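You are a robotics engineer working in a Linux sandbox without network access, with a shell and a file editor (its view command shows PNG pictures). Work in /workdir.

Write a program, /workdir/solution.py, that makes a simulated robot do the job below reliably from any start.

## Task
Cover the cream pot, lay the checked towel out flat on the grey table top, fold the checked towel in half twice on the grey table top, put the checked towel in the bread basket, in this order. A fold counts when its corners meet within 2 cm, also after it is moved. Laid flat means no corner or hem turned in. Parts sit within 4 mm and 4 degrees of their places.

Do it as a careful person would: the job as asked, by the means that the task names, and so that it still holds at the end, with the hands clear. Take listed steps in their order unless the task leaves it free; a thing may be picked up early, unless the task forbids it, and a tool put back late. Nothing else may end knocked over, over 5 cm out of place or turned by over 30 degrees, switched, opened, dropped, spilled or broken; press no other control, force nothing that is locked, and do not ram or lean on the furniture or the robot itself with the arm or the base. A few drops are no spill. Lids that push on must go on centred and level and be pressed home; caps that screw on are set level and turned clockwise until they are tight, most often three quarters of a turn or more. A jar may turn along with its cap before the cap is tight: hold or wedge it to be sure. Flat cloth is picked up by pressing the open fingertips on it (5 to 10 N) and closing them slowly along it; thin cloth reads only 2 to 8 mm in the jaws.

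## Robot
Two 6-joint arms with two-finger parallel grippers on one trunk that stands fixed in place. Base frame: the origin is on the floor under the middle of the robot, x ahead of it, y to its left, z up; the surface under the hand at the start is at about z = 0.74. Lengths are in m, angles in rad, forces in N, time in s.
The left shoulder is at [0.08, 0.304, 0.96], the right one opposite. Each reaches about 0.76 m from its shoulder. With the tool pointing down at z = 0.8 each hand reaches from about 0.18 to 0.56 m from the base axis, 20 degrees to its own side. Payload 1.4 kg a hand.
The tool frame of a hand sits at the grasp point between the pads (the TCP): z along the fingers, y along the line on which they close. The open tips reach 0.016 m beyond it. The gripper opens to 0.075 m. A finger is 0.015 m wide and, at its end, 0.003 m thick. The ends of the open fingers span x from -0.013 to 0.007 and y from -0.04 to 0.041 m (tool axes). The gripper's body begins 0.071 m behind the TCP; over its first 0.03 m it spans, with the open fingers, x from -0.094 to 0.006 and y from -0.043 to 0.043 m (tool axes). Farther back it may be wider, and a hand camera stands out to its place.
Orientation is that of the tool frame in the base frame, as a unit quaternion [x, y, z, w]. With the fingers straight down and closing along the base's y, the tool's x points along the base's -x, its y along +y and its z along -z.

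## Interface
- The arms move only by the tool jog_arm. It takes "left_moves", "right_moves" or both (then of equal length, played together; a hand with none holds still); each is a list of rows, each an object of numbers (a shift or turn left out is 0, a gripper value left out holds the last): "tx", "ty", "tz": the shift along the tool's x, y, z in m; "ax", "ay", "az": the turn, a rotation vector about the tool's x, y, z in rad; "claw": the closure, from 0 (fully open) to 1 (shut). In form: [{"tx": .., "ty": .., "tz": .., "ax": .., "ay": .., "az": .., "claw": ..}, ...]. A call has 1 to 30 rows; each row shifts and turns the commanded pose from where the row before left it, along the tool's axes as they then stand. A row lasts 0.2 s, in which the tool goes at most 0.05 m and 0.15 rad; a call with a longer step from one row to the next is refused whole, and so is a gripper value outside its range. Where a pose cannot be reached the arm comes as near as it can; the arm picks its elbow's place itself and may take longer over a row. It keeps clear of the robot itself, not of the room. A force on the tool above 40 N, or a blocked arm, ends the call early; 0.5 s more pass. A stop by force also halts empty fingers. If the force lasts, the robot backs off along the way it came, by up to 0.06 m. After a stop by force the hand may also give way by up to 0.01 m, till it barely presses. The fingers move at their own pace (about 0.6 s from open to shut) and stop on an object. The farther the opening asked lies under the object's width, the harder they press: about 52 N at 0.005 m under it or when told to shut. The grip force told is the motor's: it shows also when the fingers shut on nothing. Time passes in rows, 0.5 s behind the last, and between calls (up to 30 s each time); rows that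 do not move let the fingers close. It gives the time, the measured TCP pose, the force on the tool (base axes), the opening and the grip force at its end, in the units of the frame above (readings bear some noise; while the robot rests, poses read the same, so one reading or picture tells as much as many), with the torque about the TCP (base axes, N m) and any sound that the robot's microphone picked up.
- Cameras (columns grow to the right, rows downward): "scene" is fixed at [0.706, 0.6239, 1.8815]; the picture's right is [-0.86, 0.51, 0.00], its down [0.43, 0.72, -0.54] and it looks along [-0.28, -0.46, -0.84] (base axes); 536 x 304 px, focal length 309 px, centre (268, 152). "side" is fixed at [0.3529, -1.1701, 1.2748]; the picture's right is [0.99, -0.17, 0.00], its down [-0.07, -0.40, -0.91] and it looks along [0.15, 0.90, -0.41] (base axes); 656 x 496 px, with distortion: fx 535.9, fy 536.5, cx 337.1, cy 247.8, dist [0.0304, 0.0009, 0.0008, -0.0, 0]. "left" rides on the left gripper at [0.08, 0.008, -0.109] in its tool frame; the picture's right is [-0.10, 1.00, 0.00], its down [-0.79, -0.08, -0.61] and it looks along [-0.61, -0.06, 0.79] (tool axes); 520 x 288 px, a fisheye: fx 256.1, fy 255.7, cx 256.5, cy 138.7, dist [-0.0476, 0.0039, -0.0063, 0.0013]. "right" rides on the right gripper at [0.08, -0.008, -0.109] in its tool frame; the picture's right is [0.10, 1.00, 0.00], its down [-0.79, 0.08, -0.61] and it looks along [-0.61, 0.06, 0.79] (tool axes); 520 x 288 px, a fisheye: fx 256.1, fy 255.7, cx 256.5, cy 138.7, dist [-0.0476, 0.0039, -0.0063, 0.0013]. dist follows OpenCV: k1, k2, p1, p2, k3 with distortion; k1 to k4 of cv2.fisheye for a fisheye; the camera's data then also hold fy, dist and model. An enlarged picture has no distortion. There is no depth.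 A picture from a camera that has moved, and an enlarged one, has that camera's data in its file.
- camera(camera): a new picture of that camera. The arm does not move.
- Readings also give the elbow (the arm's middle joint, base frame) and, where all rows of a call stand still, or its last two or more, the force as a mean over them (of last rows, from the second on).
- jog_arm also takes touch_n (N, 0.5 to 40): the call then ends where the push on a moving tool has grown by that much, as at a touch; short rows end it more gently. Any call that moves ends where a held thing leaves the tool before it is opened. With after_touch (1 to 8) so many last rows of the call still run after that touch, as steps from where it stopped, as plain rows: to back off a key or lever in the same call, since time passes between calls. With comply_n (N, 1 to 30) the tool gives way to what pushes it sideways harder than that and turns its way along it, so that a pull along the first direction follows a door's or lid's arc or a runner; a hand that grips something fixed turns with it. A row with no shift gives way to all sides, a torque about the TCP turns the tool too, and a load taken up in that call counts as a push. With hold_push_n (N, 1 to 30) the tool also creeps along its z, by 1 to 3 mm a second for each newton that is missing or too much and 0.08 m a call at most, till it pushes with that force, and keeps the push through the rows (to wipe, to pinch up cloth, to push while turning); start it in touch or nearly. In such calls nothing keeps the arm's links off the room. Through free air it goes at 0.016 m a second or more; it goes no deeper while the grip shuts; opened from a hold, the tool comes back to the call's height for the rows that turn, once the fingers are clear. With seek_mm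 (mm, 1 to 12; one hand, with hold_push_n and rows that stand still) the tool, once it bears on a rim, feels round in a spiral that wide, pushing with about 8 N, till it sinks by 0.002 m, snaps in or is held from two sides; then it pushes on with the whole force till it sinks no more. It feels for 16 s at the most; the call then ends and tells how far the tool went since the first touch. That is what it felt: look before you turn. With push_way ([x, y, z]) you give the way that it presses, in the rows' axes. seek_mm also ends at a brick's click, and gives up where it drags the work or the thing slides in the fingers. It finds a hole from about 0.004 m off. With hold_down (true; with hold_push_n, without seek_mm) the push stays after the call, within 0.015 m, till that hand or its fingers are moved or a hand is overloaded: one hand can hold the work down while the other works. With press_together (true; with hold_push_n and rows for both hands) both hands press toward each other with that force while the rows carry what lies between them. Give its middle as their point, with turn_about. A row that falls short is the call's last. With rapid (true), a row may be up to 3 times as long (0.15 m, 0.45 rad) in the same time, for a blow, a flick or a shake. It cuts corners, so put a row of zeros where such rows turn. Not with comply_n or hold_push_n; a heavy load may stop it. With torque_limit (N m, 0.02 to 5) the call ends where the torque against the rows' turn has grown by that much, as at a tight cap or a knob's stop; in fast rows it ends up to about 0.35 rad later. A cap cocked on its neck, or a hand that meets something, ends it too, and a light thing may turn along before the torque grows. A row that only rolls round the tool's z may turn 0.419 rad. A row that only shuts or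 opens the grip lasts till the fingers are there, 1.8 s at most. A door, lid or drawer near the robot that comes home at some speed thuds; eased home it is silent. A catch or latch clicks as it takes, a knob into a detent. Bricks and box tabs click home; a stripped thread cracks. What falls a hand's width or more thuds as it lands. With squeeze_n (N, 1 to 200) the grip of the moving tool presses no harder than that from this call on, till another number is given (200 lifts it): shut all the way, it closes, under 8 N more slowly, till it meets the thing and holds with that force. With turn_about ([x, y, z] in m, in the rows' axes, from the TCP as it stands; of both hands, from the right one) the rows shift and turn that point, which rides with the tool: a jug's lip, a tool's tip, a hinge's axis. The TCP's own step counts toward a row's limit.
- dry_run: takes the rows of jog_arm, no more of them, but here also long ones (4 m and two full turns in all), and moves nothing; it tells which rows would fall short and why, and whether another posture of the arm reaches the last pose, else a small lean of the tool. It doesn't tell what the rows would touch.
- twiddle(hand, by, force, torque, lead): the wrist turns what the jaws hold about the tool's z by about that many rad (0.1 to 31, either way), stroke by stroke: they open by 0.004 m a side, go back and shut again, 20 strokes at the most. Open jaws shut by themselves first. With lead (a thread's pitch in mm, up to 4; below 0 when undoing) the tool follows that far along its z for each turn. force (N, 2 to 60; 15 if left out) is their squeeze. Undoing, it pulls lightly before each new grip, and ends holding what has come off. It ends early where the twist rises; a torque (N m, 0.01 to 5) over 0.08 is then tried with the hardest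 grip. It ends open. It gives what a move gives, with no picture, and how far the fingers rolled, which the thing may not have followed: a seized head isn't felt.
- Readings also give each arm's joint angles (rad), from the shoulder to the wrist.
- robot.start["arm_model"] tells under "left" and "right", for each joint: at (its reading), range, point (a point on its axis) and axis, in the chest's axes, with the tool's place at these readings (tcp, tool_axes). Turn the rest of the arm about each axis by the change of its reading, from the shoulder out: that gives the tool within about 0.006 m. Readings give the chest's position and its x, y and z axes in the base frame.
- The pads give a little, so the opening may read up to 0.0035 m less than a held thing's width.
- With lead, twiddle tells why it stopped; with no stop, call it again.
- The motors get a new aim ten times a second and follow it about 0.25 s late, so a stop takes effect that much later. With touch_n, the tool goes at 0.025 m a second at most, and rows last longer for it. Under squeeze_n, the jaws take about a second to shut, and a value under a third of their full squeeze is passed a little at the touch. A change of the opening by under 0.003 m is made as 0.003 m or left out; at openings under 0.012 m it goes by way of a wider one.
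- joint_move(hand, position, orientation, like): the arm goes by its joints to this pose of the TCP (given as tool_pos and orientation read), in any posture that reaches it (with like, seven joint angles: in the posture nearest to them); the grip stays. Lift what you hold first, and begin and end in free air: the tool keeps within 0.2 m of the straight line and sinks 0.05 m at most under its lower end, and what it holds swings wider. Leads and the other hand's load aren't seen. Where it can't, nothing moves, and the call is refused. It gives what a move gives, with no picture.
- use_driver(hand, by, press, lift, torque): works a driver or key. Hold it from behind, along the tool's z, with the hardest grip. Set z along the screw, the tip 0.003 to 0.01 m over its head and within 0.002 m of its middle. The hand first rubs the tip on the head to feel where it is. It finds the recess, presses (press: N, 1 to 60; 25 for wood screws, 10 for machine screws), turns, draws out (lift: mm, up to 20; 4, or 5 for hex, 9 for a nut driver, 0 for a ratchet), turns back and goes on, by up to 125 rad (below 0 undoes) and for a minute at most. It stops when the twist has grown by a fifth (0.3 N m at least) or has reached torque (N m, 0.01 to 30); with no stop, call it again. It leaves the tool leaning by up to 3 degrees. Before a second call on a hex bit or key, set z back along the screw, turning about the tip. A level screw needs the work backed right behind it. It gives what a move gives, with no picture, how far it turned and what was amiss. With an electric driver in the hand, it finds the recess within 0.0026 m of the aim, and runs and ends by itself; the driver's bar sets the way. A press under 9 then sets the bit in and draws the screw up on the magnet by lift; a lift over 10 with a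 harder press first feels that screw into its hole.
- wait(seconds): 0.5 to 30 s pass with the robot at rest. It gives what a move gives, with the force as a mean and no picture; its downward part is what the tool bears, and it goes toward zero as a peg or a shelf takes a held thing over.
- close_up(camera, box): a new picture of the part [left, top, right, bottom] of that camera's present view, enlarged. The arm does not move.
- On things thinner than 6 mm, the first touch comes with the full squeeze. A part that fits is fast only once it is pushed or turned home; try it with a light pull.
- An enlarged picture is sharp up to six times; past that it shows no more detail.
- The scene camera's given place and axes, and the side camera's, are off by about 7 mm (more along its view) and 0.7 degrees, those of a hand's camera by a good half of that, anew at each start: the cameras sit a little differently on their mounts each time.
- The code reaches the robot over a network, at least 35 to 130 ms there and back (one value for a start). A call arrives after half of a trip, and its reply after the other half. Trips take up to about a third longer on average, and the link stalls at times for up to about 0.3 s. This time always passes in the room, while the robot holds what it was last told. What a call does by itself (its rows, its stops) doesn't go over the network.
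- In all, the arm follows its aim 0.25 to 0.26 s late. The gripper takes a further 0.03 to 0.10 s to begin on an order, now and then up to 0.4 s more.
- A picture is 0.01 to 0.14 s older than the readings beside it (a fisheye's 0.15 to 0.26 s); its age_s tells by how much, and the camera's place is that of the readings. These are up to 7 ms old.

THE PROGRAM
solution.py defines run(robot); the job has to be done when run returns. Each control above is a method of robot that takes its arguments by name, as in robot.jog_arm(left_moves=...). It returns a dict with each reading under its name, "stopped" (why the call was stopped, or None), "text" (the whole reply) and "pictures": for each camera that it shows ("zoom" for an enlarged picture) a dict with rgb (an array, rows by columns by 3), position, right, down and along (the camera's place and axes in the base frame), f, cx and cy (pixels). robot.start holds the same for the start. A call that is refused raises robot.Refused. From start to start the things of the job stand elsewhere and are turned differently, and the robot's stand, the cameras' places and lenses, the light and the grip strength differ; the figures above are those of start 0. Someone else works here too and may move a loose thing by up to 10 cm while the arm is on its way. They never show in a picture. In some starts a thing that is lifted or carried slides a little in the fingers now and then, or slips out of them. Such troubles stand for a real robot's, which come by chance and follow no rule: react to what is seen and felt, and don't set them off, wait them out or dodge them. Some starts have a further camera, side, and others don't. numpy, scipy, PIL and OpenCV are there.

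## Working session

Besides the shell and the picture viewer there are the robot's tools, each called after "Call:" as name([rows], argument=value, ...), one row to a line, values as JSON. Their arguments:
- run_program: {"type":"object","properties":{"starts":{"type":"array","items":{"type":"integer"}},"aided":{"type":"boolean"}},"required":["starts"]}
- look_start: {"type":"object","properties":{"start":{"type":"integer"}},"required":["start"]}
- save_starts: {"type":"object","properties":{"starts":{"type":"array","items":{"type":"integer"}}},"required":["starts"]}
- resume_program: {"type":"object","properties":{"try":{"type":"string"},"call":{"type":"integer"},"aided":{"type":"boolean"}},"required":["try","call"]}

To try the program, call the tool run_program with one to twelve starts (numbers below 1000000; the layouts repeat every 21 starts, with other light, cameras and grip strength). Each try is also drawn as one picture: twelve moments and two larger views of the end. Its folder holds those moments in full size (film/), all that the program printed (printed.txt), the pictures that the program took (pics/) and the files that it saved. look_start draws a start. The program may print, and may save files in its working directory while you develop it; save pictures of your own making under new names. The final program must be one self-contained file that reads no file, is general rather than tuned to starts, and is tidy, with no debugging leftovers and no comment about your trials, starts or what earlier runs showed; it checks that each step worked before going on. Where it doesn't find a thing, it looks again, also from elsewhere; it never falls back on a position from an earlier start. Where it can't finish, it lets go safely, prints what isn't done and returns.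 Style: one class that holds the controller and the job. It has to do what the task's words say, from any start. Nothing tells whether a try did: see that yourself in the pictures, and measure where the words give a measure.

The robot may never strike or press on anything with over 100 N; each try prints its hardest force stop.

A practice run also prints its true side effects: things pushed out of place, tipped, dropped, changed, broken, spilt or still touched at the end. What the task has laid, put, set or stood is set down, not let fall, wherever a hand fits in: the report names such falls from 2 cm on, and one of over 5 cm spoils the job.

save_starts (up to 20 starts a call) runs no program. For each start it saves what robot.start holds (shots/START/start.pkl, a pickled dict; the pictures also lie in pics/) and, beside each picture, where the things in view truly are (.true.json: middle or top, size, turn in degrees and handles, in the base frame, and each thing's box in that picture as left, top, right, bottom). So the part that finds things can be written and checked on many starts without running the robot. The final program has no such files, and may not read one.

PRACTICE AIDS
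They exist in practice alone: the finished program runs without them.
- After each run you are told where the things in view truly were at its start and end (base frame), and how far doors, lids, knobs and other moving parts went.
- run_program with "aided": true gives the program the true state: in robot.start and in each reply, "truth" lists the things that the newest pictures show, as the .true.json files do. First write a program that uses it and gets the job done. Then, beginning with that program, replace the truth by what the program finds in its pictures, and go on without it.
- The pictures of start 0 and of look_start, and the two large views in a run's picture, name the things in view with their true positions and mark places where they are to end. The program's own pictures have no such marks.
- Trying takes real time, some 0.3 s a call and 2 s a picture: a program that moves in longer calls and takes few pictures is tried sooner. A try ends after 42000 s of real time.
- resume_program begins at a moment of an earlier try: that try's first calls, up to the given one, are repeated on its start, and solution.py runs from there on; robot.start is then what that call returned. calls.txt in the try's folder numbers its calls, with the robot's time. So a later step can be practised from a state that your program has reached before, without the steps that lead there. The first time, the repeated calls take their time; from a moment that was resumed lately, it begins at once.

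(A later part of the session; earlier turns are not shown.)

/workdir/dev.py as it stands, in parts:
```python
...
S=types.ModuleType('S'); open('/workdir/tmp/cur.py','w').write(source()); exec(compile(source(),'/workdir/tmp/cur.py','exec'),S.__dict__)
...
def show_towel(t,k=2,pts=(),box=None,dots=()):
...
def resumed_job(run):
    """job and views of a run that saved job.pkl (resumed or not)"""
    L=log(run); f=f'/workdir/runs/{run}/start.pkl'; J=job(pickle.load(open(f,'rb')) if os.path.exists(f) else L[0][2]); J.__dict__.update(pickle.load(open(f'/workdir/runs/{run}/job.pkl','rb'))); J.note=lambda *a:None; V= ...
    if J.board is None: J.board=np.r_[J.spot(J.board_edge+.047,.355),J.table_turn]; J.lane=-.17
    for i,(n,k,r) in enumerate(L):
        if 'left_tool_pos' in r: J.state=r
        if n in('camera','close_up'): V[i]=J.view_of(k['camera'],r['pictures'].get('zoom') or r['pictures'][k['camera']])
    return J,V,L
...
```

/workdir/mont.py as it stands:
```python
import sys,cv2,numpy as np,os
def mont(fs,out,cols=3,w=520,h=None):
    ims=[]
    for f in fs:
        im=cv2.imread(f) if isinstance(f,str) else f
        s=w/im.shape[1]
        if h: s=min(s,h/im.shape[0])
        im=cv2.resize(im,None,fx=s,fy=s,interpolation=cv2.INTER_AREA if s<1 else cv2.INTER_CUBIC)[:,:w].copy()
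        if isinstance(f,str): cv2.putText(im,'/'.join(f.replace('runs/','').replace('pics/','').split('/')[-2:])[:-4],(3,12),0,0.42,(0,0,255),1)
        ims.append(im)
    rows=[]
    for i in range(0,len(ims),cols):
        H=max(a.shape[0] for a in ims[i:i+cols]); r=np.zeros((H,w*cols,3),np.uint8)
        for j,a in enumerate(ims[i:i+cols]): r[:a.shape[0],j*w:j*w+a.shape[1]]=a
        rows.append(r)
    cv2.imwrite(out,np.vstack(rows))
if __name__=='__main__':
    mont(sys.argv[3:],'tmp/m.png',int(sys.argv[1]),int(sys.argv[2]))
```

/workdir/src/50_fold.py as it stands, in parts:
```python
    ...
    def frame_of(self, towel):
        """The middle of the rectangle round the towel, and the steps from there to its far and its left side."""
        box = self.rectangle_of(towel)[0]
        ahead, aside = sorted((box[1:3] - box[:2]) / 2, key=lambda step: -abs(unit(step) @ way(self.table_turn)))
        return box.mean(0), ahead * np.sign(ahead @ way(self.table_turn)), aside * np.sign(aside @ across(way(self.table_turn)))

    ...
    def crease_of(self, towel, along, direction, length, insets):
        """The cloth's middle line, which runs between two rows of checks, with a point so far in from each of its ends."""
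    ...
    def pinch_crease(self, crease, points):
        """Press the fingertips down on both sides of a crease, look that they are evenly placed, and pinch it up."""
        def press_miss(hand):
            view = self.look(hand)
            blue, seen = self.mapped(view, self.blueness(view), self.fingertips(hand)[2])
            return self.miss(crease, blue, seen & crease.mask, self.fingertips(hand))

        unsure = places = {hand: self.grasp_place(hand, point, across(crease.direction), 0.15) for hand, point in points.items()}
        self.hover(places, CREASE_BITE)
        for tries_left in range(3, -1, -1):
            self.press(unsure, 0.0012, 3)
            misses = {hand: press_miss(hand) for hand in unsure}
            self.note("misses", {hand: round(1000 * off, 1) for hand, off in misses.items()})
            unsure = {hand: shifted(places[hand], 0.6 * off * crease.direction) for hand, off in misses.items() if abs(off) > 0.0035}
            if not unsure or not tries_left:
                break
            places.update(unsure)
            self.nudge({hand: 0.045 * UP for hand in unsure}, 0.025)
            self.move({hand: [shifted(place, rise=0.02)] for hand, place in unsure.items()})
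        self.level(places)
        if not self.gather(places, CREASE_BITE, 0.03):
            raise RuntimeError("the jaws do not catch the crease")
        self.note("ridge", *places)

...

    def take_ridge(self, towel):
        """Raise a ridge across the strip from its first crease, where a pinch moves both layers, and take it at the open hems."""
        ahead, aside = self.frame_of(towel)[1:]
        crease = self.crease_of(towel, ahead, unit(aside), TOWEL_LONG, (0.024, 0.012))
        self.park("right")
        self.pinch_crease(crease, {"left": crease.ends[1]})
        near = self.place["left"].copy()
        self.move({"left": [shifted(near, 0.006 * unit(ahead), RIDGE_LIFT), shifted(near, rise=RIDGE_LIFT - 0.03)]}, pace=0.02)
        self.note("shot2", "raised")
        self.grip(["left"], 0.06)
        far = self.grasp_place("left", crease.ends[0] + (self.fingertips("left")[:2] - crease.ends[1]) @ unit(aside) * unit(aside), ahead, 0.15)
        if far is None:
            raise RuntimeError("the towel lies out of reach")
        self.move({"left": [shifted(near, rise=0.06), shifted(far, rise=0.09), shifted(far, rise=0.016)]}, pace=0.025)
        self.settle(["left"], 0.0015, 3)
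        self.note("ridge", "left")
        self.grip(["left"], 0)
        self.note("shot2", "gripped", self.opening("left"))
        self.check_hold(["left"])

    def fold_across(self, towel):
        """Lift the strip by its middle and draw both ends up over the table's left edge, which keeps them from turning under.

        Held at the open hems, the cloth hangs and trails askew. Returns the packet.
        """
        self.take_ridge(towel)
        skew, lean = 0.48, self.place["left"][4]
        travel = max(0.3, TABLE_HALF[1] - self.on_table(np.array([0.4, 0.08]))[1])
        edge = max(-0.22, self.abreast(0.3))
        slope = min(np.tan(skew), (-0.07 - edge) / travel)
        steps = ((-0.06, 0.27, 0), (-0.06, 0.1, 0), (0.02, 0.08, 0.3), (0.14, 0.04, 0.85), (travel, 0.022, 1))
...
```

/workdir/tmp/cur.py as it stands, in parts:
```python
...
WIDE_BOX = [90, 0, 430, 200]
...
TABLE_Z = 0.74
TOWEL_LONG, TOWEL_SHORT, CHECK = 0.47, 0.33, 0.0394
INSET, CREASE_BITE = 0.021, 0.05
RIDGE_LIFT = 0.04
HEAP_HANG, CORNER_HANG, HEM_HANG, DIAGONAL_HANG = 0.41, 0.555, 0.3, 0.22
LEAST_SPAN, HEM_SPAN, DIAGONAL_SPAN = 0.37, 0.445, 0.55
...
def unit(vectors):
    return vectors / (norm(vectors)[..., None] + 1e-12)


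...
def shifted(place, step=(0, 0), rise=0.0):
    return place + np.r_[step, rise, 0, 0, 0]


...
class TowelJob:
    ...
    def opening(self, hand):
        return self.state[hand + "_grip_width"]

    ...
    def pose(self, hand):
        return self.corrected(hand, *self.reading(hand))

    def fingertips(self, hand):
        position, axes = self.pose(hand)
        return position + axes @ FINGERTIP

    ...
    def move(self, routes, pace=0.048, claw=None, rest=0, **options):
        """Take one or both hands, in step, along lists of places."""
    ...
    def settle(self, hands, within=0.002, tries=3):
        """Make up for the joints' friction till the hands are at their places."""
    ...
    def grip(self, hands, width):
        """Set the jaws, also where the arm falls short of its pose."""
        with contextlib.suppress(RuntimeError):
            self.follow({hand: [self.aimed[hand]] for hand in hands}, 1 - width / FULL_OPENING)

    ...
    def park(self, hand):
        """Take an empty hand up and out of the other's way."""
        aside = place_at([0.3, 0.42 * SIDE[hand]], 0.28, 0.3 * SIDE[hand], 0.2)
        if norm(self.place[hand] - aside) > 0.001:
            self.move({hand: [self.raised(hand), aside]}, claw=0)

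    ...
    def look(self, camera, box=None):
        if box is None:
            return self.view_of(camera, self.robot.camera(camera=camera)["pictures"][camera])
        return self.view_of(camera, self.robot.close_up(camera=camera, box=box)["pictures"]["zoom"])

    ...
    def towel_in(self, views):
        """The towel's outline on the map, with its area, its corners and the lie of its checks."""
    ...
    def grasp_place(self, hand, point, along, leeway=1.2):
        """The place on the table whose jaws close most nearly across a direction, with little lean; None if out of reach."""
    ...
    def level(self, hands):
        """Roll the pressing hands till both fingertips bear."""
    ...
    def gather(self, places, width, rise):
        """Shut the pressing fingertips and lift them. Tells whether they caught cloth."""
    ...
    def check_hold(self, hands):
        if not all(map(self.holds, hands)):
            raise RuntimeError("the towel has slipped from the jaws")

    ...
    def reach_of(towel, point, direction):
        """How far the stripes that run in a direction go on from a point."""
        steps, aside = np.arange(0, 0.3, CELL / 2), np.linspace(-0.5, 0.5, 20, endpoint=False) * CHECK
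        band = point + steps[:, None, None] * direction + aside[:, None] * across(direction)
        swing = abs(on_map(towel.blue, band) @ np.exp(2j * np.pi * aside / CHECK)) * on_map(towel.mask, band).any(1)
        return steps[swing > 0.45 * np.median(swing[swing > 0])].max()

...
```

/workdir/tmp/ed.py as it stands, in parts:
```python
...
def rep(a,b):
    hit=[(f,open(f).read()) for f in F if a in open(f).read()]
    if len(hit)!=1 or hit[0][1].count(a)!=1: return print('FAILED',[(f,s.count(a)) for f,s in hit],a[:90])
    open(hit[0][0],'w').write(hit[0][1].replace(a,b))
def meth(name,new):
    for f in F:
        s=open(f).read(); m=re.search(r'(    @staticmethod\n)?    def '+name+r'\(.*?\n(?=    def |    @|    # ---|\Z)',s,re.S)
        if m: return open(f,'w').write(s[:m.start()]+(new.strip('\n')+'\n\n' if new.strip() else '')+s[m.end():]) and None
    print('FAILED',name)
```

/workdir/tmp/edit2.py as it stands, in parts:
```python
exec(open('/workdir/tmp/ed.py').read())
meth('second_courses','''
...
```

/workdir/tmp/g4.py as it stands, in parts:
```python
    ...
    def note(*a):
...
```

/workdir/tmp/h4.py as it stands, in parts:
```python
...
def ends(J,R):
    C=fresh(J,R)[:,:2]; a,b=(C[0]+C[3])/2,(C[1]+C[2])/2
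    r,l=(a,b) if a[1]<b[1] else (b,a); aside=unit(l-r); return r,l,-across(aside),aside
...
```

View /workdir/tmp/m.png

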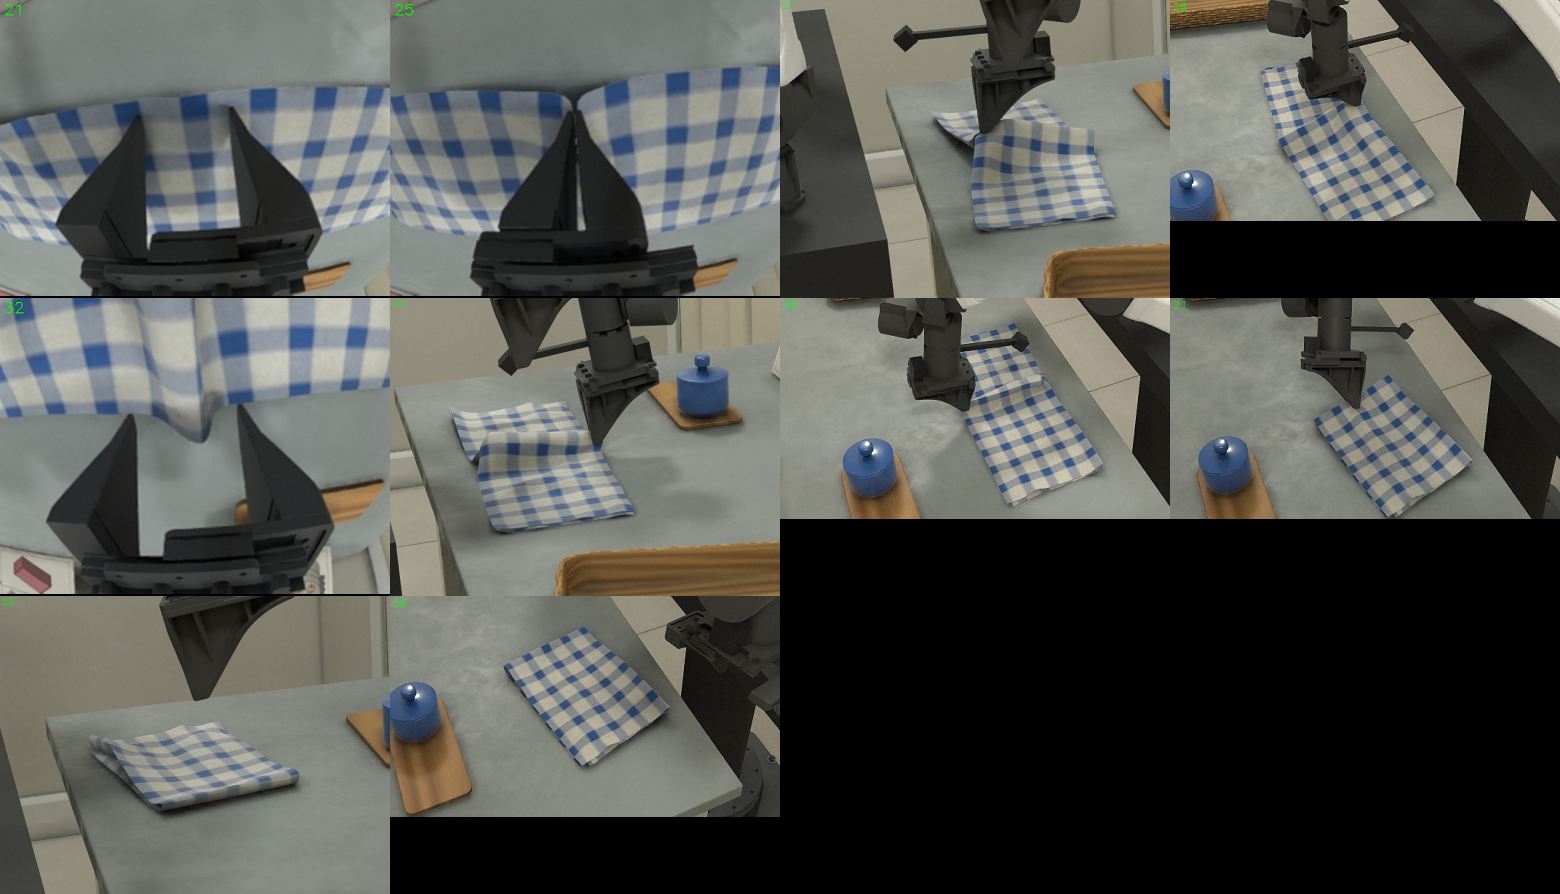

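```bash
cd /workdir; cat dev.py | head -80; cat tmp/k7.py; cat tmp/k4.py
```

```text
"""offline helpers"""
import glob,pickle,json,sys,os,types,numpy as np,cv2
from mont import mont
np.set_printoptions(precision=4,suppress=True,linewidth=200)
def source(): return ''.join(open(f).read() for f in sorted(glob.glob('/workdir/src/[0-9]*.py')))
S=types.ModuleType('S'); open('/workdir/tmp/cur.py','w').write(source()); exec(compile(source(),'/workdir/tmp/cur.py','exec'),S.__dict__)
def log(run):
    L=pickle.load(open(f'/workdir/runs/{run}/log.pkl','rb'))
    for n,k,r in L:
        for p in r.get('pictures',{}).values():
            if isinstance(p['rgb'],bytes): p['rgb']=cv2.imdecode(np.frombuffer(p['rgb'],np.uint8),1)[...,::-1].copy()
    return L
def job(start): return S.TowelJob(types.SimpleNamespace(start=start,Refused=ValueError))
def truth(s):
    th={}
    for f in glob.glob(f'/workdir/shots/{s%21}/pics/*.true.json')+glob.glob(f'/workdir/shots/{s%21+21}/pics/*.true.json'):
        for t in json.load(open(f))['things']: th[t['name']]=t
    return th
def rect(c,size,yaw,z):
    a=np.radians(yaw); R=np.array([[np.cos(a),-np.sin(a)],[np.sin(a),np.cos(a)]])
    C=np.array([[-1,-1],[1,-1],[1,1],[-1,1],[-1,-1]])*np.array(size[:2])/2@R.T+c[:2]
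    P=np.vstack([np.linspace(C[i],C[i+1],40) for i in range(4)]); return np.c_[P,np.full(len(P),z)]
def draw(v,pts=(),k=1,col=(0,0,255),r=1,im=None):
    if im is None: im=cv2.resize(v['rgb'][...,::-1],None,fx=k,fy=k,interpolation=cv2.INTER_CUBIC).copy()
    for P in pts:
        for u in S.project(v,np.reshape(P,(-1,3))):
            if abs(u).max()<1e4: cv2.circle(im,(int((u[0]+.5)*k),int((u[1]+.5)*k)),r,col,-1)
    return im
def outlines(th):
    a=np.linspace(0,6.3,40); c=th['sour cream pot']['centre']; T=th['grey table top']; B=th['basket']; Sb=th['serving board']
    return np.c_[c[0]+.037*np.cos(a),c[1]+.037*np.sin(a),a*0+.803],rect(T['top'],T['size'],T['yaw'],.74),rect(B['top'],[.235,.305],B['yaw']+90,.785),rect(Sb['centre'],Sb['size'],Sb['yaw'],.748)
def replay(run):
    """job with calibration and all views {call: view}"""
    L=log(run); J=job(L[0][2]); V={}
    for i,(n,k,r) in enumerate(L):
        if 'left_tool_pos' in r: J.state=r
        if n in('camera','close_up'): V[i]=J.view_of(k['camera'],r['pictures'].get('zoom') or r['pictures'][k['camera']])
    f=f'/workdir/runs/{run}/cal.pkl'
    if os.path.exists(f): J.joint_error,J.base_error,J.mount=pickle.load(open(f,'rb'))
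    else:
        J.calibrate([v for v in V.values() if v['camera'] in S.HANDS and v.get('model')=='fisheye'][:12 if run<'014' else 16]); pickle.dump((J.joint_error,J.base_error,J.mount),open(f,'wb'))
    for v in V.values():
        if v['camera'] in S.HANDS: J.locate(v)
    return J,V,L
def heat(x,lo,hi): return cv2.applyColorMap(np.clip((np.nan_to_num(x,nan=lo)-lo)/(hi-lo)*255,0,255).astype(np.uint8),cv2.COLORMAP_JET)
def show_towel(t,k=2,pts=(),box=None,dots=()):
    im=np.clip(np.exp(t.colours)*140,0,255).astype(np.uint8)[...,::-1]*t.seen[...,None]
    c=t.points.mean(0); lo,hi=(np.array([c[0]-.23,c[1]-.33]),np.array([c[0]+.23,c[1]+.33])) if box is None else map(np.array,box)
    i0=np.maximum(((lo-S.GRID[0,0])/S.CELL).astype(int),0); i1=((hi-S.GRID[0,0])/S.CELL).astype(int)
    cut=lambda a:cv2.resize(a[i0[0]:i1[0],i0[1]:i1[1]],None,fx=k,fy=k,interpolation=cv2.INTER_LINEAR)
    im=cut(im.astype(np.uint8)).copy(); m=cut(t.mask.astype(np.uint8)*255)>127; im[m^S.ndimage.binary_erosion(m)]=(0,255,255)
    px=lambda p:tuple((((np.array(p[:2])-S.GRID[0,0])/S.CELL-i0+.5)*k).astype(int)[::-1].tolist())
    for c in t.corners: cv2.circle(im,px(c.tip),4,(0,0,255),1); cv2.line(im,px(c.tip),px(c.tip+c.inward*.025),(0,0,255),2)
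    for p in pts: cv2.drawMarker(im,px(p),(0,255,0),cv2.MARKER_TILTED_CROSS,9,2)
    for p in dots: cv2.circle(im,px(p),4,(255,0,255),-1)
    return im[::-1,::-1].copy()
def scene_job(run):
    J,V,L=replay(run); th={}
    for n,k,r in L:
        for t in r.get('truth',[]): th.setdefault(t['name'],t)
    T=th['grey table top']; J.table_middle=np.array(T['top'][:2]); J.table_turn=np.radians(T['yaw']+90); J.note=lambda *a:None
    J.pot=np.r_[J.spot(.05,.305),.803,0,0]; J.lid=J.pot.copy(); J.board_edge=.003
    B=th['basket']; J.basket=np.r_[B['top'][:2],np.radians(B['yaw']+90)]; J.centre=np.clip(J.on_table(np.array([.4,0]))[1],0.26,0.345)
    a=J.basket[2]-J.table_turn; J.basket_edge=J.on_table(J.basket)[1]+abs(np.sin(a))*0.15+np.cos(a)*0.1175
    return J,V,L
def corners_at(L,i):
    for n,k,r in L[i::-1]:
        for t in r.get('truth',[]):
            if t['name']=='checked towel': return np.array(t['own_corners'])
    return []
def towel_at(J,V,L,i,**k):
    """map from the hand views that end at or just before call i"""
    j=max(q for q in V if q<=i and V[q]['camera'] in S.HANDS); hv=lambda q:q in V and V[q]['camera'] in S.HANDS; vs=[V[j]]+([V[q] for q in (j-1,j-3,j-4) if hv(q)] if hv(j-1) else [])
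    t=J.towel_in(vs); return t,corners_at(L,j)
def label(im,s): cv2.putText(im,s,(3,14),0,0.5,(0,255,0),1); return im
def resumed_job(run):
    """job and views of a run that saved job.pkl (resumed or not)"""
    L=log(run); f=f'/workdir/runs/{run}/start.pkl'; J=job(pickle.load(open(f,'rb')) if os.path.exists(f) else L[0][2]); J.__dict__.update(pickle.load(open(f'/workdir/runs/{run}/job.pkl','rb'))); J.note=lambda *a:None; V={}
    if J.board is None: J.board=np.r_[J.spot(J.board_edge+.047,.355),J.table_turn]; J.lane=-.17
    for i,(n,k,r) in enumerate(L):
import sys,traceback,time; sys.path.insert(0,'.'); sys.path.insert(0,'tmp')
from k4 import *
from k9 import parts
from scipy.spatial.distance import cdist
body=np.vstack([v[::2] for v in parts(.04).values()])
for s in map(int,sys.argv[1:]) if sys.argv[1:] else [k for k in range(21) if k!=3]:
    J=fake(s); bad=[]; info=[]
    def rect(m,u,a,b):
        d=S.GRID-m; k=(abs(d@u)<a)&(abs(d@S.across(u))<b); return N(seen=k|True,blue=0,area=1,mask=k,points=S.GRID[k],weave=k*1j,corners=[],colours=np.zeros(3))
    def t(name,seen,f):
        J.towel_in=lambda v:seen; J.place={h:S.place_at([0.3,.3*S.SIDE[h]],.28,0) for h in S.HANDS}; J.aimed={h:J.command(h,J.place[h]) for h in S.HANDS}
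        try: return f()
        except (RuntimeError,ValueError) as e:
            fr=[q.name for q in traceback.extract_tb(e.__traceback__)][2:]; bad.append(f'{name}/{"/".join(q for q in fr if q not in("move","<listcomp>","command"))}: {str(e)}')
    J.same_corner=lambda t,c:c
    J.reach_of=lambda t,p,d:((t.points-p)[abs((t.points-p)@S.across(d))<.02]@d).max(); J.level=lambda h:0; J.phase_of=lambda *a:np.exp(1.33j); J.mapped=lambda *a:(0,True); J.blueness=lambda v:0; J.checked=lambda t,*a:t; J.find_basket=lambda v:True
    J.last=None; fo=J.follow; J.gap=9; J.marks={}
    def note(*a):
        if a[0] in('setting','pinched'): J.marks.setdefault(a[0],[]).append({h:(J.place[h].copy(),J.tilt_needed(h,J.place[h])) for h in (a[1:] if a[0]=='setting' else a[1])})
    J.note=note
    def follow(paths,claw=None,**k):
        for i in range(len(next(iter(paths.values())))):
            P=[(lambda p:p[0]+body@p[1].T)(paths[h][i] if h in paths else J.aimed[h]) for h in S.HANDS]; J.gap=min(J.gap,cdist(*P).min())
        fo(paths,claw,**k)
    J.follow=follow; u=S.way(J.table_turn)
    flat=rect(J.spot(-.173,J.centre),u,.165,.236); t('f1',flat,lambda:J.fold_lengthwise(flat))
    e=J.marks['setting'][0]; m=(e['left'][0]+e['right'][0])[:2]/2+.058*u
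    if os.environ.get('M'): m=np.array(eval(os.environ['M']))
    strip=rect(m,u,.086,.24); J.gap=9; J.marks={}; t('f2',strip,lambda:J.fold_across(strip)); gap=J.gap
    info+=['strip',m.round(3),'pinch',[(h[0],p[0][[0,1,3,4]].round(2).tolist()) for d in J.marks.get('pinched',[]) for h,p in d.items()],'end tilt',[round(float(p[1]),2) for d in J.marks.get('setting',[]) for p in d.values()],'gap',round(gap,3)]
    pack=rect(m+.118*S.across(u),u,.086,.122); t('basket',pack,lambda:J.put_in_basket(pack))
    print(s,J.table_middle.round(3),*info,*[b for b in bad if 'does not lie in the b' not in b],sorted(set(map(str,J.jumps)))[:3],flush=True)
"""kinematic walk-through of the stations with a fake robot"""
import sys,traceback; sys.path.insert(0,'.')
from dev import *
L=log('014_start2'); N=types.SimpleNamespace
def fake(s):
    J=job(L[0][2]); th=truth(s); T=th['grey table top']; B=th['basket']; J.table_middle=np.array(T['top'][:2]); J.table_turn=np.radians(T['yaw']+90)
    J.basket=np.r_[B['top'][:2],np.radians(B['yaw']+90)]; a=J.basket[2]-J.table_turn; J.basket_edge=J.on_table(J.basket)[1]+abs(np.sin(a))*0.15+np.cos(a)*0.1175; J.centre=np.clip(J.on_table(np.array([.4,0]))[1],0.29,0.345); J.board_edge=.003; J.board=np.r_[J.spot(.05,.355),J.table_turn]; J.lane=max(-.17,J.abreast(.35)); J.inset2=.04; J.pot=np.r_[J.spot(.05,.305),.803,0,0]; J.lid=J.pot.copy()
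    J.jumps=[]
    def follow(paths,claw=None,**k):
        for h,p in paths.items():
            for a,b in zip([J.aimed[h]]+p[:-1],p):
                j=S.norm(S.turn_between(a[1],b[1])); 
                if j>0.45 and len(p)>2: J.jumps.append((traceback.extract_stack()[-3].name,h,round(j,2),b[0].round(2).tolist()))
            J.aimed[h]=p[-1]
        if k.get('rapid'): J.rap=[(np.diff([q[0] for q in p],axis=0)*1000).round().tolist() for p in paths.values()]
    J.follow=follow; J.settle=lambda *a,**k:None; J.holds=lambda h:True; J.note=lambda *a:None; J.look=lambda *a:None; J.fingertips=lambda h:J.place[h][:3].copy()
    return J
if __name__=='__main__':
  for s in map(int,sys.argv[1:]) if sys.argv[1:] else (0,1,2,4,6,12,13,14,15):
    J=fake(s); C=lambda x,y,a:N(tip=J.spot(x,y),inward=S.way(a),likeness=1)
    def rectangle(x0,x1,y0,y1):
        T_=J.on_table(S.GRID); m=(T_[...,0]>x0)&(T_[...,0]<x1)&(T_[...,1]>y0)&(T_[...,1]<y1)
        return N(mask=m,points=S.GRID[m],weave=m*1j,corners=[C(x1,y1,-2.36),C(x1,y0,2.36),C(x0,y1,-.78),C(x0,y0,.78)])
    c=J.centre; flat=rectangle(-.338,-.008,c-.235,c+.235); bad=[]
    def t(name,seen,f):
        J.towel_in=lambda v:seen() if callable(seen) else seen; J.place={h:S.place_at([0.3,.3*S.SIDE[h]],.28,0) for h in S.HANDS}; J.aimed={h:J.command(h,J.place[h]) for h in S.HANDS}
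        try: return f()
        except (RuntimeError,ValueError) as e:
            fr=[q.name for q in traceback.extract_tb(e.__traceback__)][2:]; bad.append(f'{name}/{"/".join(q for q in fr if q not in("move","<listcomp>","command"))}: {str(e)[4:].replace(" hand cannot reach","")}')
    heap=rectangle(-.24,-.06,.35,.53); t('look',flat,lambda:J.overlook()); t('look2',flat,lambda:J.overlook(c-.35))
    J.same_corner=lambda t,c:c
    for A in S.HANDS:
        def tail(l):
            y=J.on_table(J.place[A])[1]; return rectangle(-.19,-.15,*sorted((y,y-S.SIDE[A]*l)))
        t('heap'+A,lambda:tail(.3),lambda:(J.take_corner(S.OTHER[A],(J.draw_out(A,S.HEAP_HANG),J.set_down(A))[0])))
        J.backward={h:0 for h in S.HANDS}
        t('rope'+A,lambda:tail(.44),lambda:(J.take_corner(S.OTHER[A],J.draw_out(A,S.CORNER_HANG)),J.stretch()))
    t('heap',heap,lambda:J.take_heap('left',heap))
    near=rectangle(max(-.338,.19-J.table_middle[0]),-.008,c-.235,c+.235)
    for far in (0,1): t(f'spread{far}',near,lambda:(J.take_hem(N(corners=dict(zip(S.HANDS,near.corners[2-2*far:])))),J.stretch(),J.spread(.445,far,False)))
    for bw in (0,1):
      for ap in (.38,.445,.53):
        for away,fl in ((1,1),(1,0),(0,0)):
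          J.backward={h:bw for h in S.HANDS}; t(f'lay bw{bw} {ap} {away}{fl}',near,lambda:J.spread(ap,away,fl))
    cc=min(c,.56-.265)
    for sg in (1,-1):
        H=S.OTHER['left' if sg>0 else 'right']; A=S.OTHER[H]
        cs={A:C(-.04,cc+sg*.287,-sg*1.57-sg*.17),H:C(-.31,cc-sg*.097,sg*.17*-1+sg*.0)}
        if not all(J.can_take(h,cs[h]) for h in S.HANDS): bad.append(f'M hem {sg} {[J.can_take(h,cs[h]) for h in S.HANDS]}')
        else: t(f'M{sg}',near,lambda:(J.take_hem(N(corners=cs)),J.stretch()))
    print(s,J.table_middle,round(J.basket_edge,2),*bad,sep='\n    ',flush=True); print('    jumps',sorted(set(map(str,J.jumps)))[:8])
  print(J.rap)
```

```bash
cd /workdir; sed -n 80,100p dev.py; cat > tmp/r1.py <<'E'
import sys; sys.path.insert(0,'.')
from dev import *
ims=[]
for run,calls in (('047_start106',[32]),('043_start106',None)):
    J,V,L=resumed_job(run)
    for i in calls or [i for i in V if V[i]['camera']=='left']:
        v=V[i]; t=J.towel_in([v]); tip=v['tool'][0]+v['tool'][1]@S.FINGERTIP
        u=np.array([1.,0]); 
        print(run,i,tip,[round(.38+J.reach_of(t,np.array([.38,tip[1]+s]),u),3) for s in (-.09,-.07,-.055,-.04,.04,.055,.07,.09)])
        ims.append(show_towel(t,3,[tip],box=([.25,-.2],[.55,.2])))
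mont(ims,'tmp/m.png',3,520)
E
OMP_NUM_THREADS=1 python3 tmp/r1.py
```

```text
    for i,(n,k,r) in enumerate(L):
        if 'left_tool_pos' in r: J.state=r
        if n in('camera','close_up'): V[i]=J.view_of(k['camera'],r['pictures'].get('zoom') or r['pictures'][k['camera']])
    return J,V,L
def any_job(run): return resumed_job(run) if os.path.exists(f'/workdir/runs/{run}/job.pkl') else scene_job(run)
047_start106 32 [ 0.4569 -0.0034  0.7555] [np.float64(0.46), np.float64(0.464), np.float64(0.466), np.float64(0.471), np.float64(0.464), np.float64(0.462), np.float64(0.46), np.float64(0.462)]
043_start106 10 [0.3215 0.0019 0.8064] [np.float64(0.424), np.float64(0.402), np.float64(0.392), np.float64(0.494), np.float64(0.392), np.float64(0.396), np.float64(0.406), np.float64(0.428)]
043_start106 13 [0.3932 0.0047 0.7483] [np.float64(0.46), np.float64(0.434), np.float64(0.424), np.float64(0.41), np.float64(0.41), np.float64(0.43), np.float64(0.434), np.float64(0.45)]
```

View /workdir/tmp/m.png

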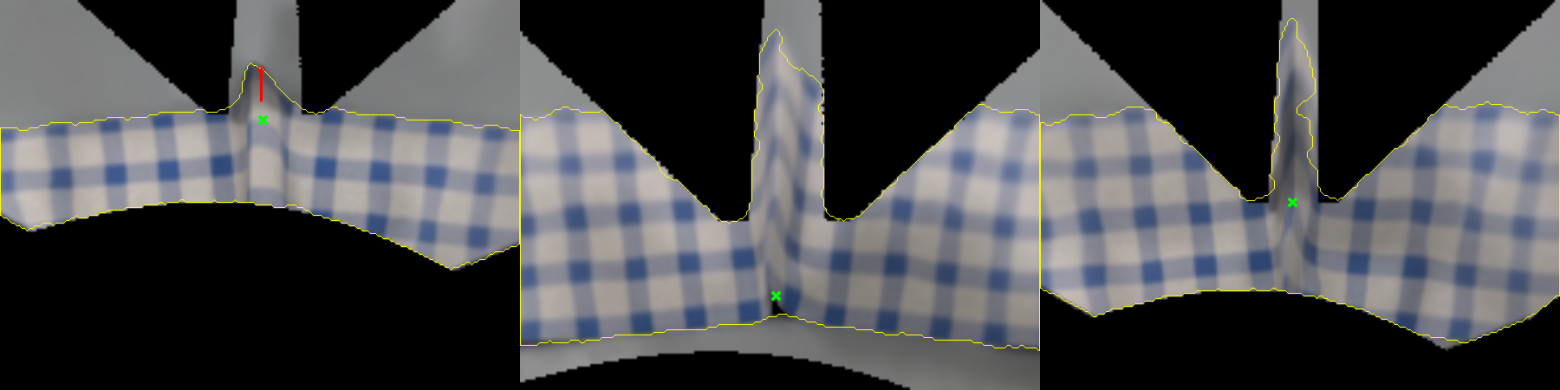

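```bash
cd /workdir; cat > tmp/r2.py <<'E'
import sys; sys.path.insert(0,'.')
from dev import *
for run,lo,hi in (('047_start106',10,36),('042_start106',5,23),('046_start106',2,9),('045_start106',2,9),('043_start106',2,16)):
    J,V,L=resumed_job(run); print(run)
    for i,(n,k,r) in enumerate(L):
        if lo<=i<=hi and 'left_tool_pos' in r:
            J.state=r; ax=J.pose('left')[1]
            print(' ',i,n,[q for q in k if 'moves' not in q],len(k.get('left_moves',[])),round(r['time_s'],1),J.fingertips('left'),'z-axis',ax[:,2].round(2),'F',r['left_force'],round(r['left_grip_width'],4))
E
OMP_NUM_THREADS=1 python3 tmp/r2.py
```

```text
047_start106
  10 jog_arm [] 14 348.1 [0.3251 0.0018 0.767 ] z-axis [ 0.02 -0.   -1.  ] F [0.1, 0.1, 0.7] 0.0498
  11 jog_arm [] 2 349.1 [0.3194 0.0028 0.759 ] z-axis [-0.  0. -1.] F [-0.3, 0.1, 0.7] 0.0498
  12 jog_arm [] 2 350.0 [0.3193 0.0025 0.7589] z-axis [-0.  0. -1.] F [1.1, -1.2, 0.6] 0.0498
  13 jog_arm [] 3 351.2 [0.3174 0.0034 0.7412] z-axis [ 0. -0. -1.] F [-0.2, 0.4, 7.7] 0.0498
  15 jog_arm [] 2 352.2 [0.3097 0.012  0.7617] z-axis [-0.03  0.03 -1.  ] F [-0.4, 0.6, -0.6] 0.0498
  16 jog_arm [] 1 353.0 [ 0.3227 -0.0006  0.7685] z-axis [ 0.01 -0.01 -1.  ] F [-2.8, 1.8, 0.8] 0.0498
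  17 jog_arm [] 2 354.0 [0.3193 0.001  0.7599] z-axis [-0.    0.01 -1.  ] F [-0.2, 1.1, 0.7] 0.0498
  18 jog_arm [] 2 354.9 [ 0.3218 -0.0033  0.7593] z-axis [ 0.01 -0.01 -1.  ] F [-0.6, 0.6, 0.2] 0.0498
  19 jog_arm [] 2 355.9 [ 0.3192 -0.0012  0.7584] z-axis [ 0. -0. -1.] F [0.8, -0.5, 0.4] 0.0498
  20 jog_arm [] 3 357.0 [0.3162 0.0006 0.7411] z-axis [ 0.   -0.01 -1.  ] F [0.7, 0.6, 7.3] 0.0498
  22 jog_arm ['hold_push_n', 'push_way'] 2 358.1 [0.3162 0.0007 0.741 ] z-axis [ 0.   -0.01 -1.  ] F [1.2, -1.2, 7.9] 0.0498
  23 jog_arm ['hold_push_n', 'push_way'] 3 364.1 [ 0.3162 -0.0019  0.7407] z-axis [ 0.   -0.02 -1.  ] F [0.0, 0.1, 9.2] 0.0033
  24 jog_arm [] 3 365.7 [0.3146 0.0016 0.756 ] z-axis [-0.02  0.01 -1.  ] F [-0.5, 0.8, -0.6] 0.0021
  26 jog_arm [] 5 367.3 [ 0.3231 -0.0049  0.7881] z-axis [ 0.   -0.02 -1.  ] F [1.0, -2.1, 1.6] 0.0021
  29 jog_arm [] 1 368.6 [ 0.3219 -0.0037  0.7851] z-axis [ 0.01 -0.01 -1.  ] F [0.5, -0.3, 0.3] 0.0597
  30 jog_arm [] 12 371.6 [ 0.4565 -0.0094  0.7634] z-axis [ 0.16 -0.01 -0.99] F [-0.7, -0.4, 0.8] 0.0597
  31 jog_arm [] 2 372.5 [ 0.4569 -0.0034  0.7552] z-axis [ 0.15  0.   -0.99] F [-0.3, 0.1, 1.9] 0.0597
  33 jog_arm [] 1 373.8 [ 0.4558 -0.0022  0.7539] z-axis [ 0.15  0.   -0.99] F [-0.9, 0.0, 2.7] 0.003
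  36 jog_arm [] 9 376.3 [ 0.4566 -0.0017  0.9901] z-axis [ 0.56  0.01 -0.83] F [-2.1, 1.7, -2.6] 0.0024
042_start106
  6 jog_arm [] 10 344.0 [0.3179 0.0016 0.7641] z-axis [ 0.21  0.01 -0.98] F [-1.5, 2.0, 1.5] 0.0498
  7 jog_arm [] 2 344.9 [ 0.3202 -0.0016  0.7604] z-axis [ 0.2  -0.   -0.98] F [-0.9, 1.2, 0.7] 0.0498
  8 jog_arm [] 3 346.1 [ 0.3241 -0.0052  0.7424] z-axis [ 0.22 -0.02 -0.98] F [-2.1, 0.1, 7.3] 0.0498
  10 jog_arm [] 2 347.2 [0.3169 0.0039 0.7629] z-axis [ 0.19  0.01 -0.98] F [-0.5, -0.2, -1.2] 0.0498
  11 jog_arm [] 1 347.9 [0.3191 0.0023 0.7627] z-axis [ 0.2   0.   -0.98] F [0.4, 0.3, -0.8] 0.0498
  12 jog_arm [] 2 348.9 [0.321  0.0007 0.7628] z-axis [ 0.2  -0.   -0.98] F [-1.3, 1.2, 0.2] 0.0498
  13 jog_arm [] 2 349.8 [ 0.3233 -0.0013  0.7621] z-axis [ 0.21 -0.01 -0.98] F [-0.6, 0.6, -0.1] 0.0498
  14 jog_arm [] 2 350.8 [ 0.3222 -0.0001  0.7619] z-axis [ 0.21 -0.01 -0.98] F [-0.7, -0.7, 0.2] 0.0498
  15 jog_arm [] 3 351.9 [0.3187 0.0026 0.7422] z-axis [ 0.2  -0.   -0.98] F [-0.3, 0.0, 10.0] 0.0498
  17 jog_arm ['hold_push_n', 'push_way'] 2 352.9 [0.3188 0.0027 0.7423] z-axis [ 0.2  -0.   -0.98] F [1.1, -0.6, 8.4] 0.0498
  18 jog_arm ['hold_push_n', 'push_way'] 2 353.9 [0.3187 0.0027 0.7421] z-axis [ 0.2  -0.   -0.98] F [-0.7, 0.8, 9.3] 0.0498
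  19 jog_arm ['hold_push_n', 'push_way'] 3 359.9 [ 0.3219 -0.0009  0.7418] z-axis [ 0.21 -0.02 -0.98] F [-1.5, 1.0, 9.3] 0.0039
  20 jog_arm [] 3 361.0 [0.3177 0.0054 0.7569] z-axis [ 0.19  0.01 -0.98] F [-0.5, 0.2, -2.9] 0.0039
  23 jog_arm [] 5 362.8 [ 0.3592 -0.002   0.8946] z-axis [ 0.2  -0.   -0.98] F [-4.1, 3.5, -1.4] 0.0039
046_start106
  3 jog_arm [] 11 370.1 [0.4479 0.0031 0.7567] z-axis [ 0.12 -0.   -0.99] F [2.9, -2.0, 0.3] 0.0447
  4 jog_arm [] 2 371.0 [0.4428 0.008  0.7421] z-axis [ 0.09  0.01 -1.  ] F [-2.8, 2.3, 0.2] 0.0447
  5 jog_arm [] 2 372.0 [0.4498 0.0041 0.7475] z-axis [ 0.1   0.   -0.99] F [-2.4, 1.2, 0.8] 0.0447
  6 jog_arm [] 2 372.9 [0.4501 0.0036 0.7473] z-axis [ 0.1  -0.   -0.99] F [1.8, -1.4, 0.9] 0.0447
  7 jog_arm [] 1 374.1 [0.4497 0.0037 0.7471] z-axis [ 0.1  -0.01 -1.  ] F [1.8, -1.9, 0.1] 0.0036
  9 jog_arm [] 12 377.1 [0.4482 0.0102 0.9958] z-axis [ 0.47 -0.   -0.88] F [-0.4, 1.1, -1.4] 0.0036
045_start106
  3 jog_arm [] 10 369.9 [0.4229 0.0038 0.7552] z-axis [ 0.3  -0.01 -0.95] F [-0.2, -0.7, 1.0] 0.0447
  4 jog_arm [] 2 370.8 [0.4195 0.0069 0.7437] z-axis [ 0.29  0.01 -0.96] F [-2.4, 1.9, 1.4] 0.0447
  5 jog_arm [] 2 371.8 [0.422  0.0064 0.7448] z-axis [ 0.29  0.   -0.96] F [-1.0, 0.8, 0.3] 0.0447
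  6 jog_arm [] 2 372.7 [0.4222 0.0063 0.745 ] z-axis [ 0.29  0.   -0.96] F [-1.1, 1.3, 0.4] 0.0447
  7 jog_arm [] 1 373.7 [0.4222 0.006  0.7452] z-axis [ 0.29  0.   -0.96] F [0.6, 0.0, 0.7] 0.0027
  9 jog_arm [] 12 376.7 [0.4234 0.0076 0.9978] z-axis [ 0.36 -0.05 -0.93] F [-0.1, -0.7, -1.7] 0.0027
043_start106
  3 jog_arm [] 2 363.1 [0.3234 0.0035 0.7855] z-axis [ 0.22 -0.   -0.97] F [0.0, -0.9, -0.8] 0.0039
  5 jog_arm [] 2 364.1 [0.3236 0.0002 0.7733] z-axis [ 0.22 -0.01 -0.98] F [-0.5, -0.1, 1.3] 0.0039
  6 jog_arm [] 1 365.1 [0.3232 0.001  0.7718] z-axis [ 0.22 -0.01 -0.98] F [0.1, -0.4, 1.5] 0.0447
  7 jog_arm [] 2 366.0 [0.3218 0.0018 0.8062] z-axis [ 0.27 -0.01 -0.96] F [1.8, -1.3, 0.0] 0.0447
  11 jog_arm [] 8 368.4 [0.3958 0.001  0.7545] z-axis [ 0.31 -0.01 -0.95] F [-1.0, 0.6, 1.5] 0.0447
  12 jog_arm [] 2 369.3 [0.3932 0.0046 0.7482] z-axis [ 0.3  -0.   -0.95] F [-0.4, -0.1, 1.2] 0.0447
  14 jog_arm [] 1 370.5 [0.393  0.0045 0.7481] z-axis [ 0.3  -0.   -0.96] F [-1.2, 2.1, 1.4] 0.003
  16 jog_arm [] 12 373.5 [0.3927 0.0063 0.9963] z-axis [ 0.31 -0.01 -0.95] F [-2.1, 2.7, -2.1] 0.003
```

```bash
cd /workdir; cat tmp/ed.py; cat > tmp/ed6.py <<'E'
exec(open('/workdir/tmp/ed.py').read())
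rep('RIDGE_LIFT = 0.04\n','')
rep('''        self.level(places)
        if not self.gather(places, CREASE_BITE, 0.03):''','''        self.level(places)
        crease.floor = np.mean([self.fingertips(hand)[2] for hand in places])
        if not self.gather(places, CREASE_BITE, 0.03):''')
meth('take_ridge','''    def take_ridge(self, towel):
        """Raise a ridge across the strip from its first crease, where a pinch moves both layers, and take it at the open hems."""
        def place_on_ridge(point):
            place = self.grasp_place("left", point, ahead, 0.15)
            if place is None:
                raise RuntimeError("the towel lies out of reach")
            return place

        ahead, aside = self.frame_of(towel)[1:]
        crease = self.crease_of(towel, ahead, unit(aside), TOWEL_LONG, (0.05, 0.012))
        self.park("right")
        self.pinch_crease(crease, {"left": crease.ends[1]})
        near, ahead = self.place["left"].copy(), unit(ahead)
        self.move({"left": [shifted(near, 0.006 * ahead, 0.028), shifted(near, rise=-0.005)]}, pace=0.02)
        self.note("shot2", "raised")
        self.grip(["left"], CREASE_BITE)
        inner = crease.ends[0] + (self.fingertips("left")[:2] - crease.ends[1]) @ crease.direction * crease.direction
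        self.move({"left": [shifted(near, rise=0.05), shifted(place_on_ridge(inner + 0.03 * ahead), rise=0.085)]}, pace=0.03, rest=2)
        towel = self.towel_in([self.look("left", WIDE_BOX)])
        hem = np.mean([self.reach_of(towel, inner + side * crease.direction, ahead) for side in (-0.06, 0.06)])
        far = place_on_ridge(inner + (hem - 0.019) * ahead)
        self.note("hem", round(hem, 3), inner, far, round(crease.floor, 4))
        self.move({"left": [shifted(far, rise=0.06), shifted(far, rise=crease.floor - TABLE_Z + 0.016)]}, pace=0.025)
        self.place["left"][2] -= 0.008
        self.settle(["left"], 0.0015, 3)
        self.note("ridge", "left")
        self.grip(["left"], 0)
        self.note("shot2", "gripped", self.opening("left"))
        self.check_hold(["left"])
''')
E
python3 tmp/ed6.py; grep -n "def take_ridge" -A34 src/50_fold.py | head -50; ./v.sh tmp/g4.py "dict(stop=1)"
```

```text
"""rep(old,new), meth(name,new): edit whichever src part holds it; failures are printed, not raised"""
import glob,re
F=sorted(glob.glob('/workdir/src/[0-9]*.py'))
def rep(a,b):
    hit=[(f,open(f).read()) for f in F if a in open(f).read()]
    if len(hit)!=1 or hit[0][1].count(a)!=1: return print('FAILED',[(f,s.count(a)) for f,s in hit],a[:90])
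    open(hit[0][0],'w').write(hit[0][1].replace(a,b))
def meth(name,new):
    for f in F:
        s=open(f).read(); m=re.search(r'(    @staticmethod\n)?    def '+name+r'\(.*?\n(?=    def |    @|    # ---|\Z)',s,re.S)
        if m: return open(f,'w').write(s[:m.start()]+(new.strip('\n')+'\n\n' if new.strip() else '')+s[m.end():]) and None
    print('FAILED',name)
111:    def take_ridge(self, towel):
112-        """Raise a ridge across the strip from its first crease, where a pinch moves both layers, and take it at the open hems."""
113-        def place_on_ridge(point):
114-            place = self.grasp_place("left", point, ahead, 0.15)
115-            if place is None:
116-                raise RuntimeError("the towel lies out of reach")
117-            return place
118-
119-        ahead, aside = self.frame_of(towel)[1:]
120-        crease = self.crease_of(towel, ahead, unit(aside), TOWEL_LONG, (0.05, 0.012))
121-        self.park("right")
122-        self.pinch_crease(crease, {"left": crease.ends[1]})
123-        near, ahead = self.place["left"].copy(), unit(ahead)
124-        self.move({"left": [shifted(near, 0.006 * ahead, 0.028), shifted(near, rise=-0.005)]}, pace=0.02)
125-        self.note("shot2", "raised")
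126-        self.grip(["left"], CREASE_BITE)
127-        inner = crease.ends[0] + (self.fingertips("left")[:2] - crease.ends[1]) @ crease.direction * crease.direction
128-        self.move({"left": [shifted(near, rise=0.05), shifted(place_on_ridge(inner + 0.03 * ahead), rise=0.085)]}, pace=0.03, rest=2)
129-        towel = self.towel_in([self.look("left", WIDE_BOX)])
130-        hem = np.mean([self.reach_of(towel, inner + side * crease.direction, ahead) for side in (-0.06, 0.06)])
131-        far = place_on_ridge(inner + (hem - 0.019) * ahead)
132-        self.note("hem", round(hem, 3), inner, far, round(crease.floor, 4))
133-        self.move({"left": [shifted(far, rise=0.06), shifted(far, rise=crease.floor - TABLE_Z + 0.016)]}, pace=0.025)
134-        self.place["left"][2] -= 0.008
135-        self.settle(["left"], 0.0015, 3)
136-        self.note("ridge", "left")
137-        self.grip(["left"], 0)
138-        self.note("shot2", "gripped", self.opening("left"))
139-        self.check_hold(["left"])
140-
141-    def fold_across(self, towel):
142-        """Lift the strip by its middle and draw both ends up over the table's left edge, which keeps them from turning under.
143-
144-        Held at the open hems, the cloth hangs and trails askew. Returns the packet.
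145-        """
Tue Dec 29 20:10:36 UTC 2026
```

```bash
cd /workdir; sed -i 's/J.mapped=lambda \*a:(0,True)/J.mapped=lambda *a:(0,True); J.miss=lambda *a:0.; J.opening=lambda h:.003/' tmp/k7.py; OMP_NUM_THREADS=1 python3 tmp/k7.py 0 1 2 4 6 12 13 14 15 18 2>&1 | cut -c1-420
```

```text
0 [ 0.485 -0.025] strip [0.348 0.067] pinch [('l', [0.27, 0.07, 0.0, 0.0])] end tilt [0.59] gap 0.234 []
1 [ 0.585 -0.225] strip [0.393 0.05 ] pinch [('l', [0.32, 0.05, -0.0, 0.0])] end tilt [0.59] gap 0.236 []
2 [ 0.635 -0.175] strip [0.443 0.05 ] pinch [('l', [0.37, 0.05, -0.0, 0.0])] end tilt [0.75] gap 0.239 []
4 [ 0.535 -0.375] strip [ 0.348 -0.045] pinch [('l', [0.27, -0.04, 0.0, 0.0])] end tilt [0.6] gap 0.191 []
6 [ 0.585 -0.125] strip [0.393 0.06 ] pinch [('l', [0.32, 0.06, -0.0, 0.0])] end tilt [0.59] gap 0.238 []
12 [ 0.535 -0.075] strip [0.348 0.05 ] pinch [('l', [0.27, 0.05, -0.0, 0.0])] end tilt [0.56] gap 0.236 []
13 [ 0.535 -0.175] strip [0.348 0.05 ] pinch [('l', [0.27, 0.05, -0.0, 0.0])] end tilt [0.54] gap 0.236 []
14 [ 0.585 -0.025] strip [0.393 0.089] pinch [('l', [0.32, 0.09, 0.0, 0.0])] end tilt [0.61] gap 0.238 []
15 [ 0.485 -0.125] strip [0.348 0.05 ] pinch [('l', [0.27, 0.05, -0.0, 0.0])] end tilt [0.58] gap 0.234 []
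18 [ 0.485 -0.125] strip [0.348 0.05 ] pinch [('l', [0.27, 0.05, -0.0, 0.0])] end tilt [0.58] gap 0.234 []
```

Call:
resume_program(try="034_start106", call=223, aided=true)

```text
start 106: the program ran to its end; ended at 408 s after 61 calls; force stops 0; side effects: none; picture: runs/048_start106/film.png
truly, at the start (base frame, m): sour cream lid middle [0.595, 0.196, 0.767], turned -108.0 degrees; checked towel middle [0.429, 0.197, 0.764], its own corners [[0.343, 0.136, 0.75], [0.361, 0.273, 0.742], [0.41, 0.223, 0.783], [0.452, 0.095, 0.771]], 20% lying open; grey table top top [0.585, -0.225, 0.74], turned -90.0 degrees; basket top [0.451, -0.518, 0.745], turned -104.0 degrees; sour cream pot middle [0.634, 0.08, 0.775], turned -90.0 degrees; serving board middle [0.635, 0.13, 0.744], turned -90.0 degrees
truly, at the end (base frame, m): sour cream lid middle [0.634, 0.078, 0.814], turned -118.0 degrees; checked towel middle [0.467, 0.178, 0.745], its own corners [[0.554, 0.288, 0.743], [0.553, 0.289, 0.745], [0.567, 0.277, 0.746], [0.548, 0.27, 0.741]], 26% lying open; grey table top top [0.585, -0.225, 0.74], turned -90.0 degrees; basket top [0.451, -0.518, 0.745], turned -104.0 degrees; sour cream pot middle [0.635, 0.08, 0.775], turned -90.0 degrees; serving board middle [0.635, 0.13, 0.744], turned -90.0 degrees
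```

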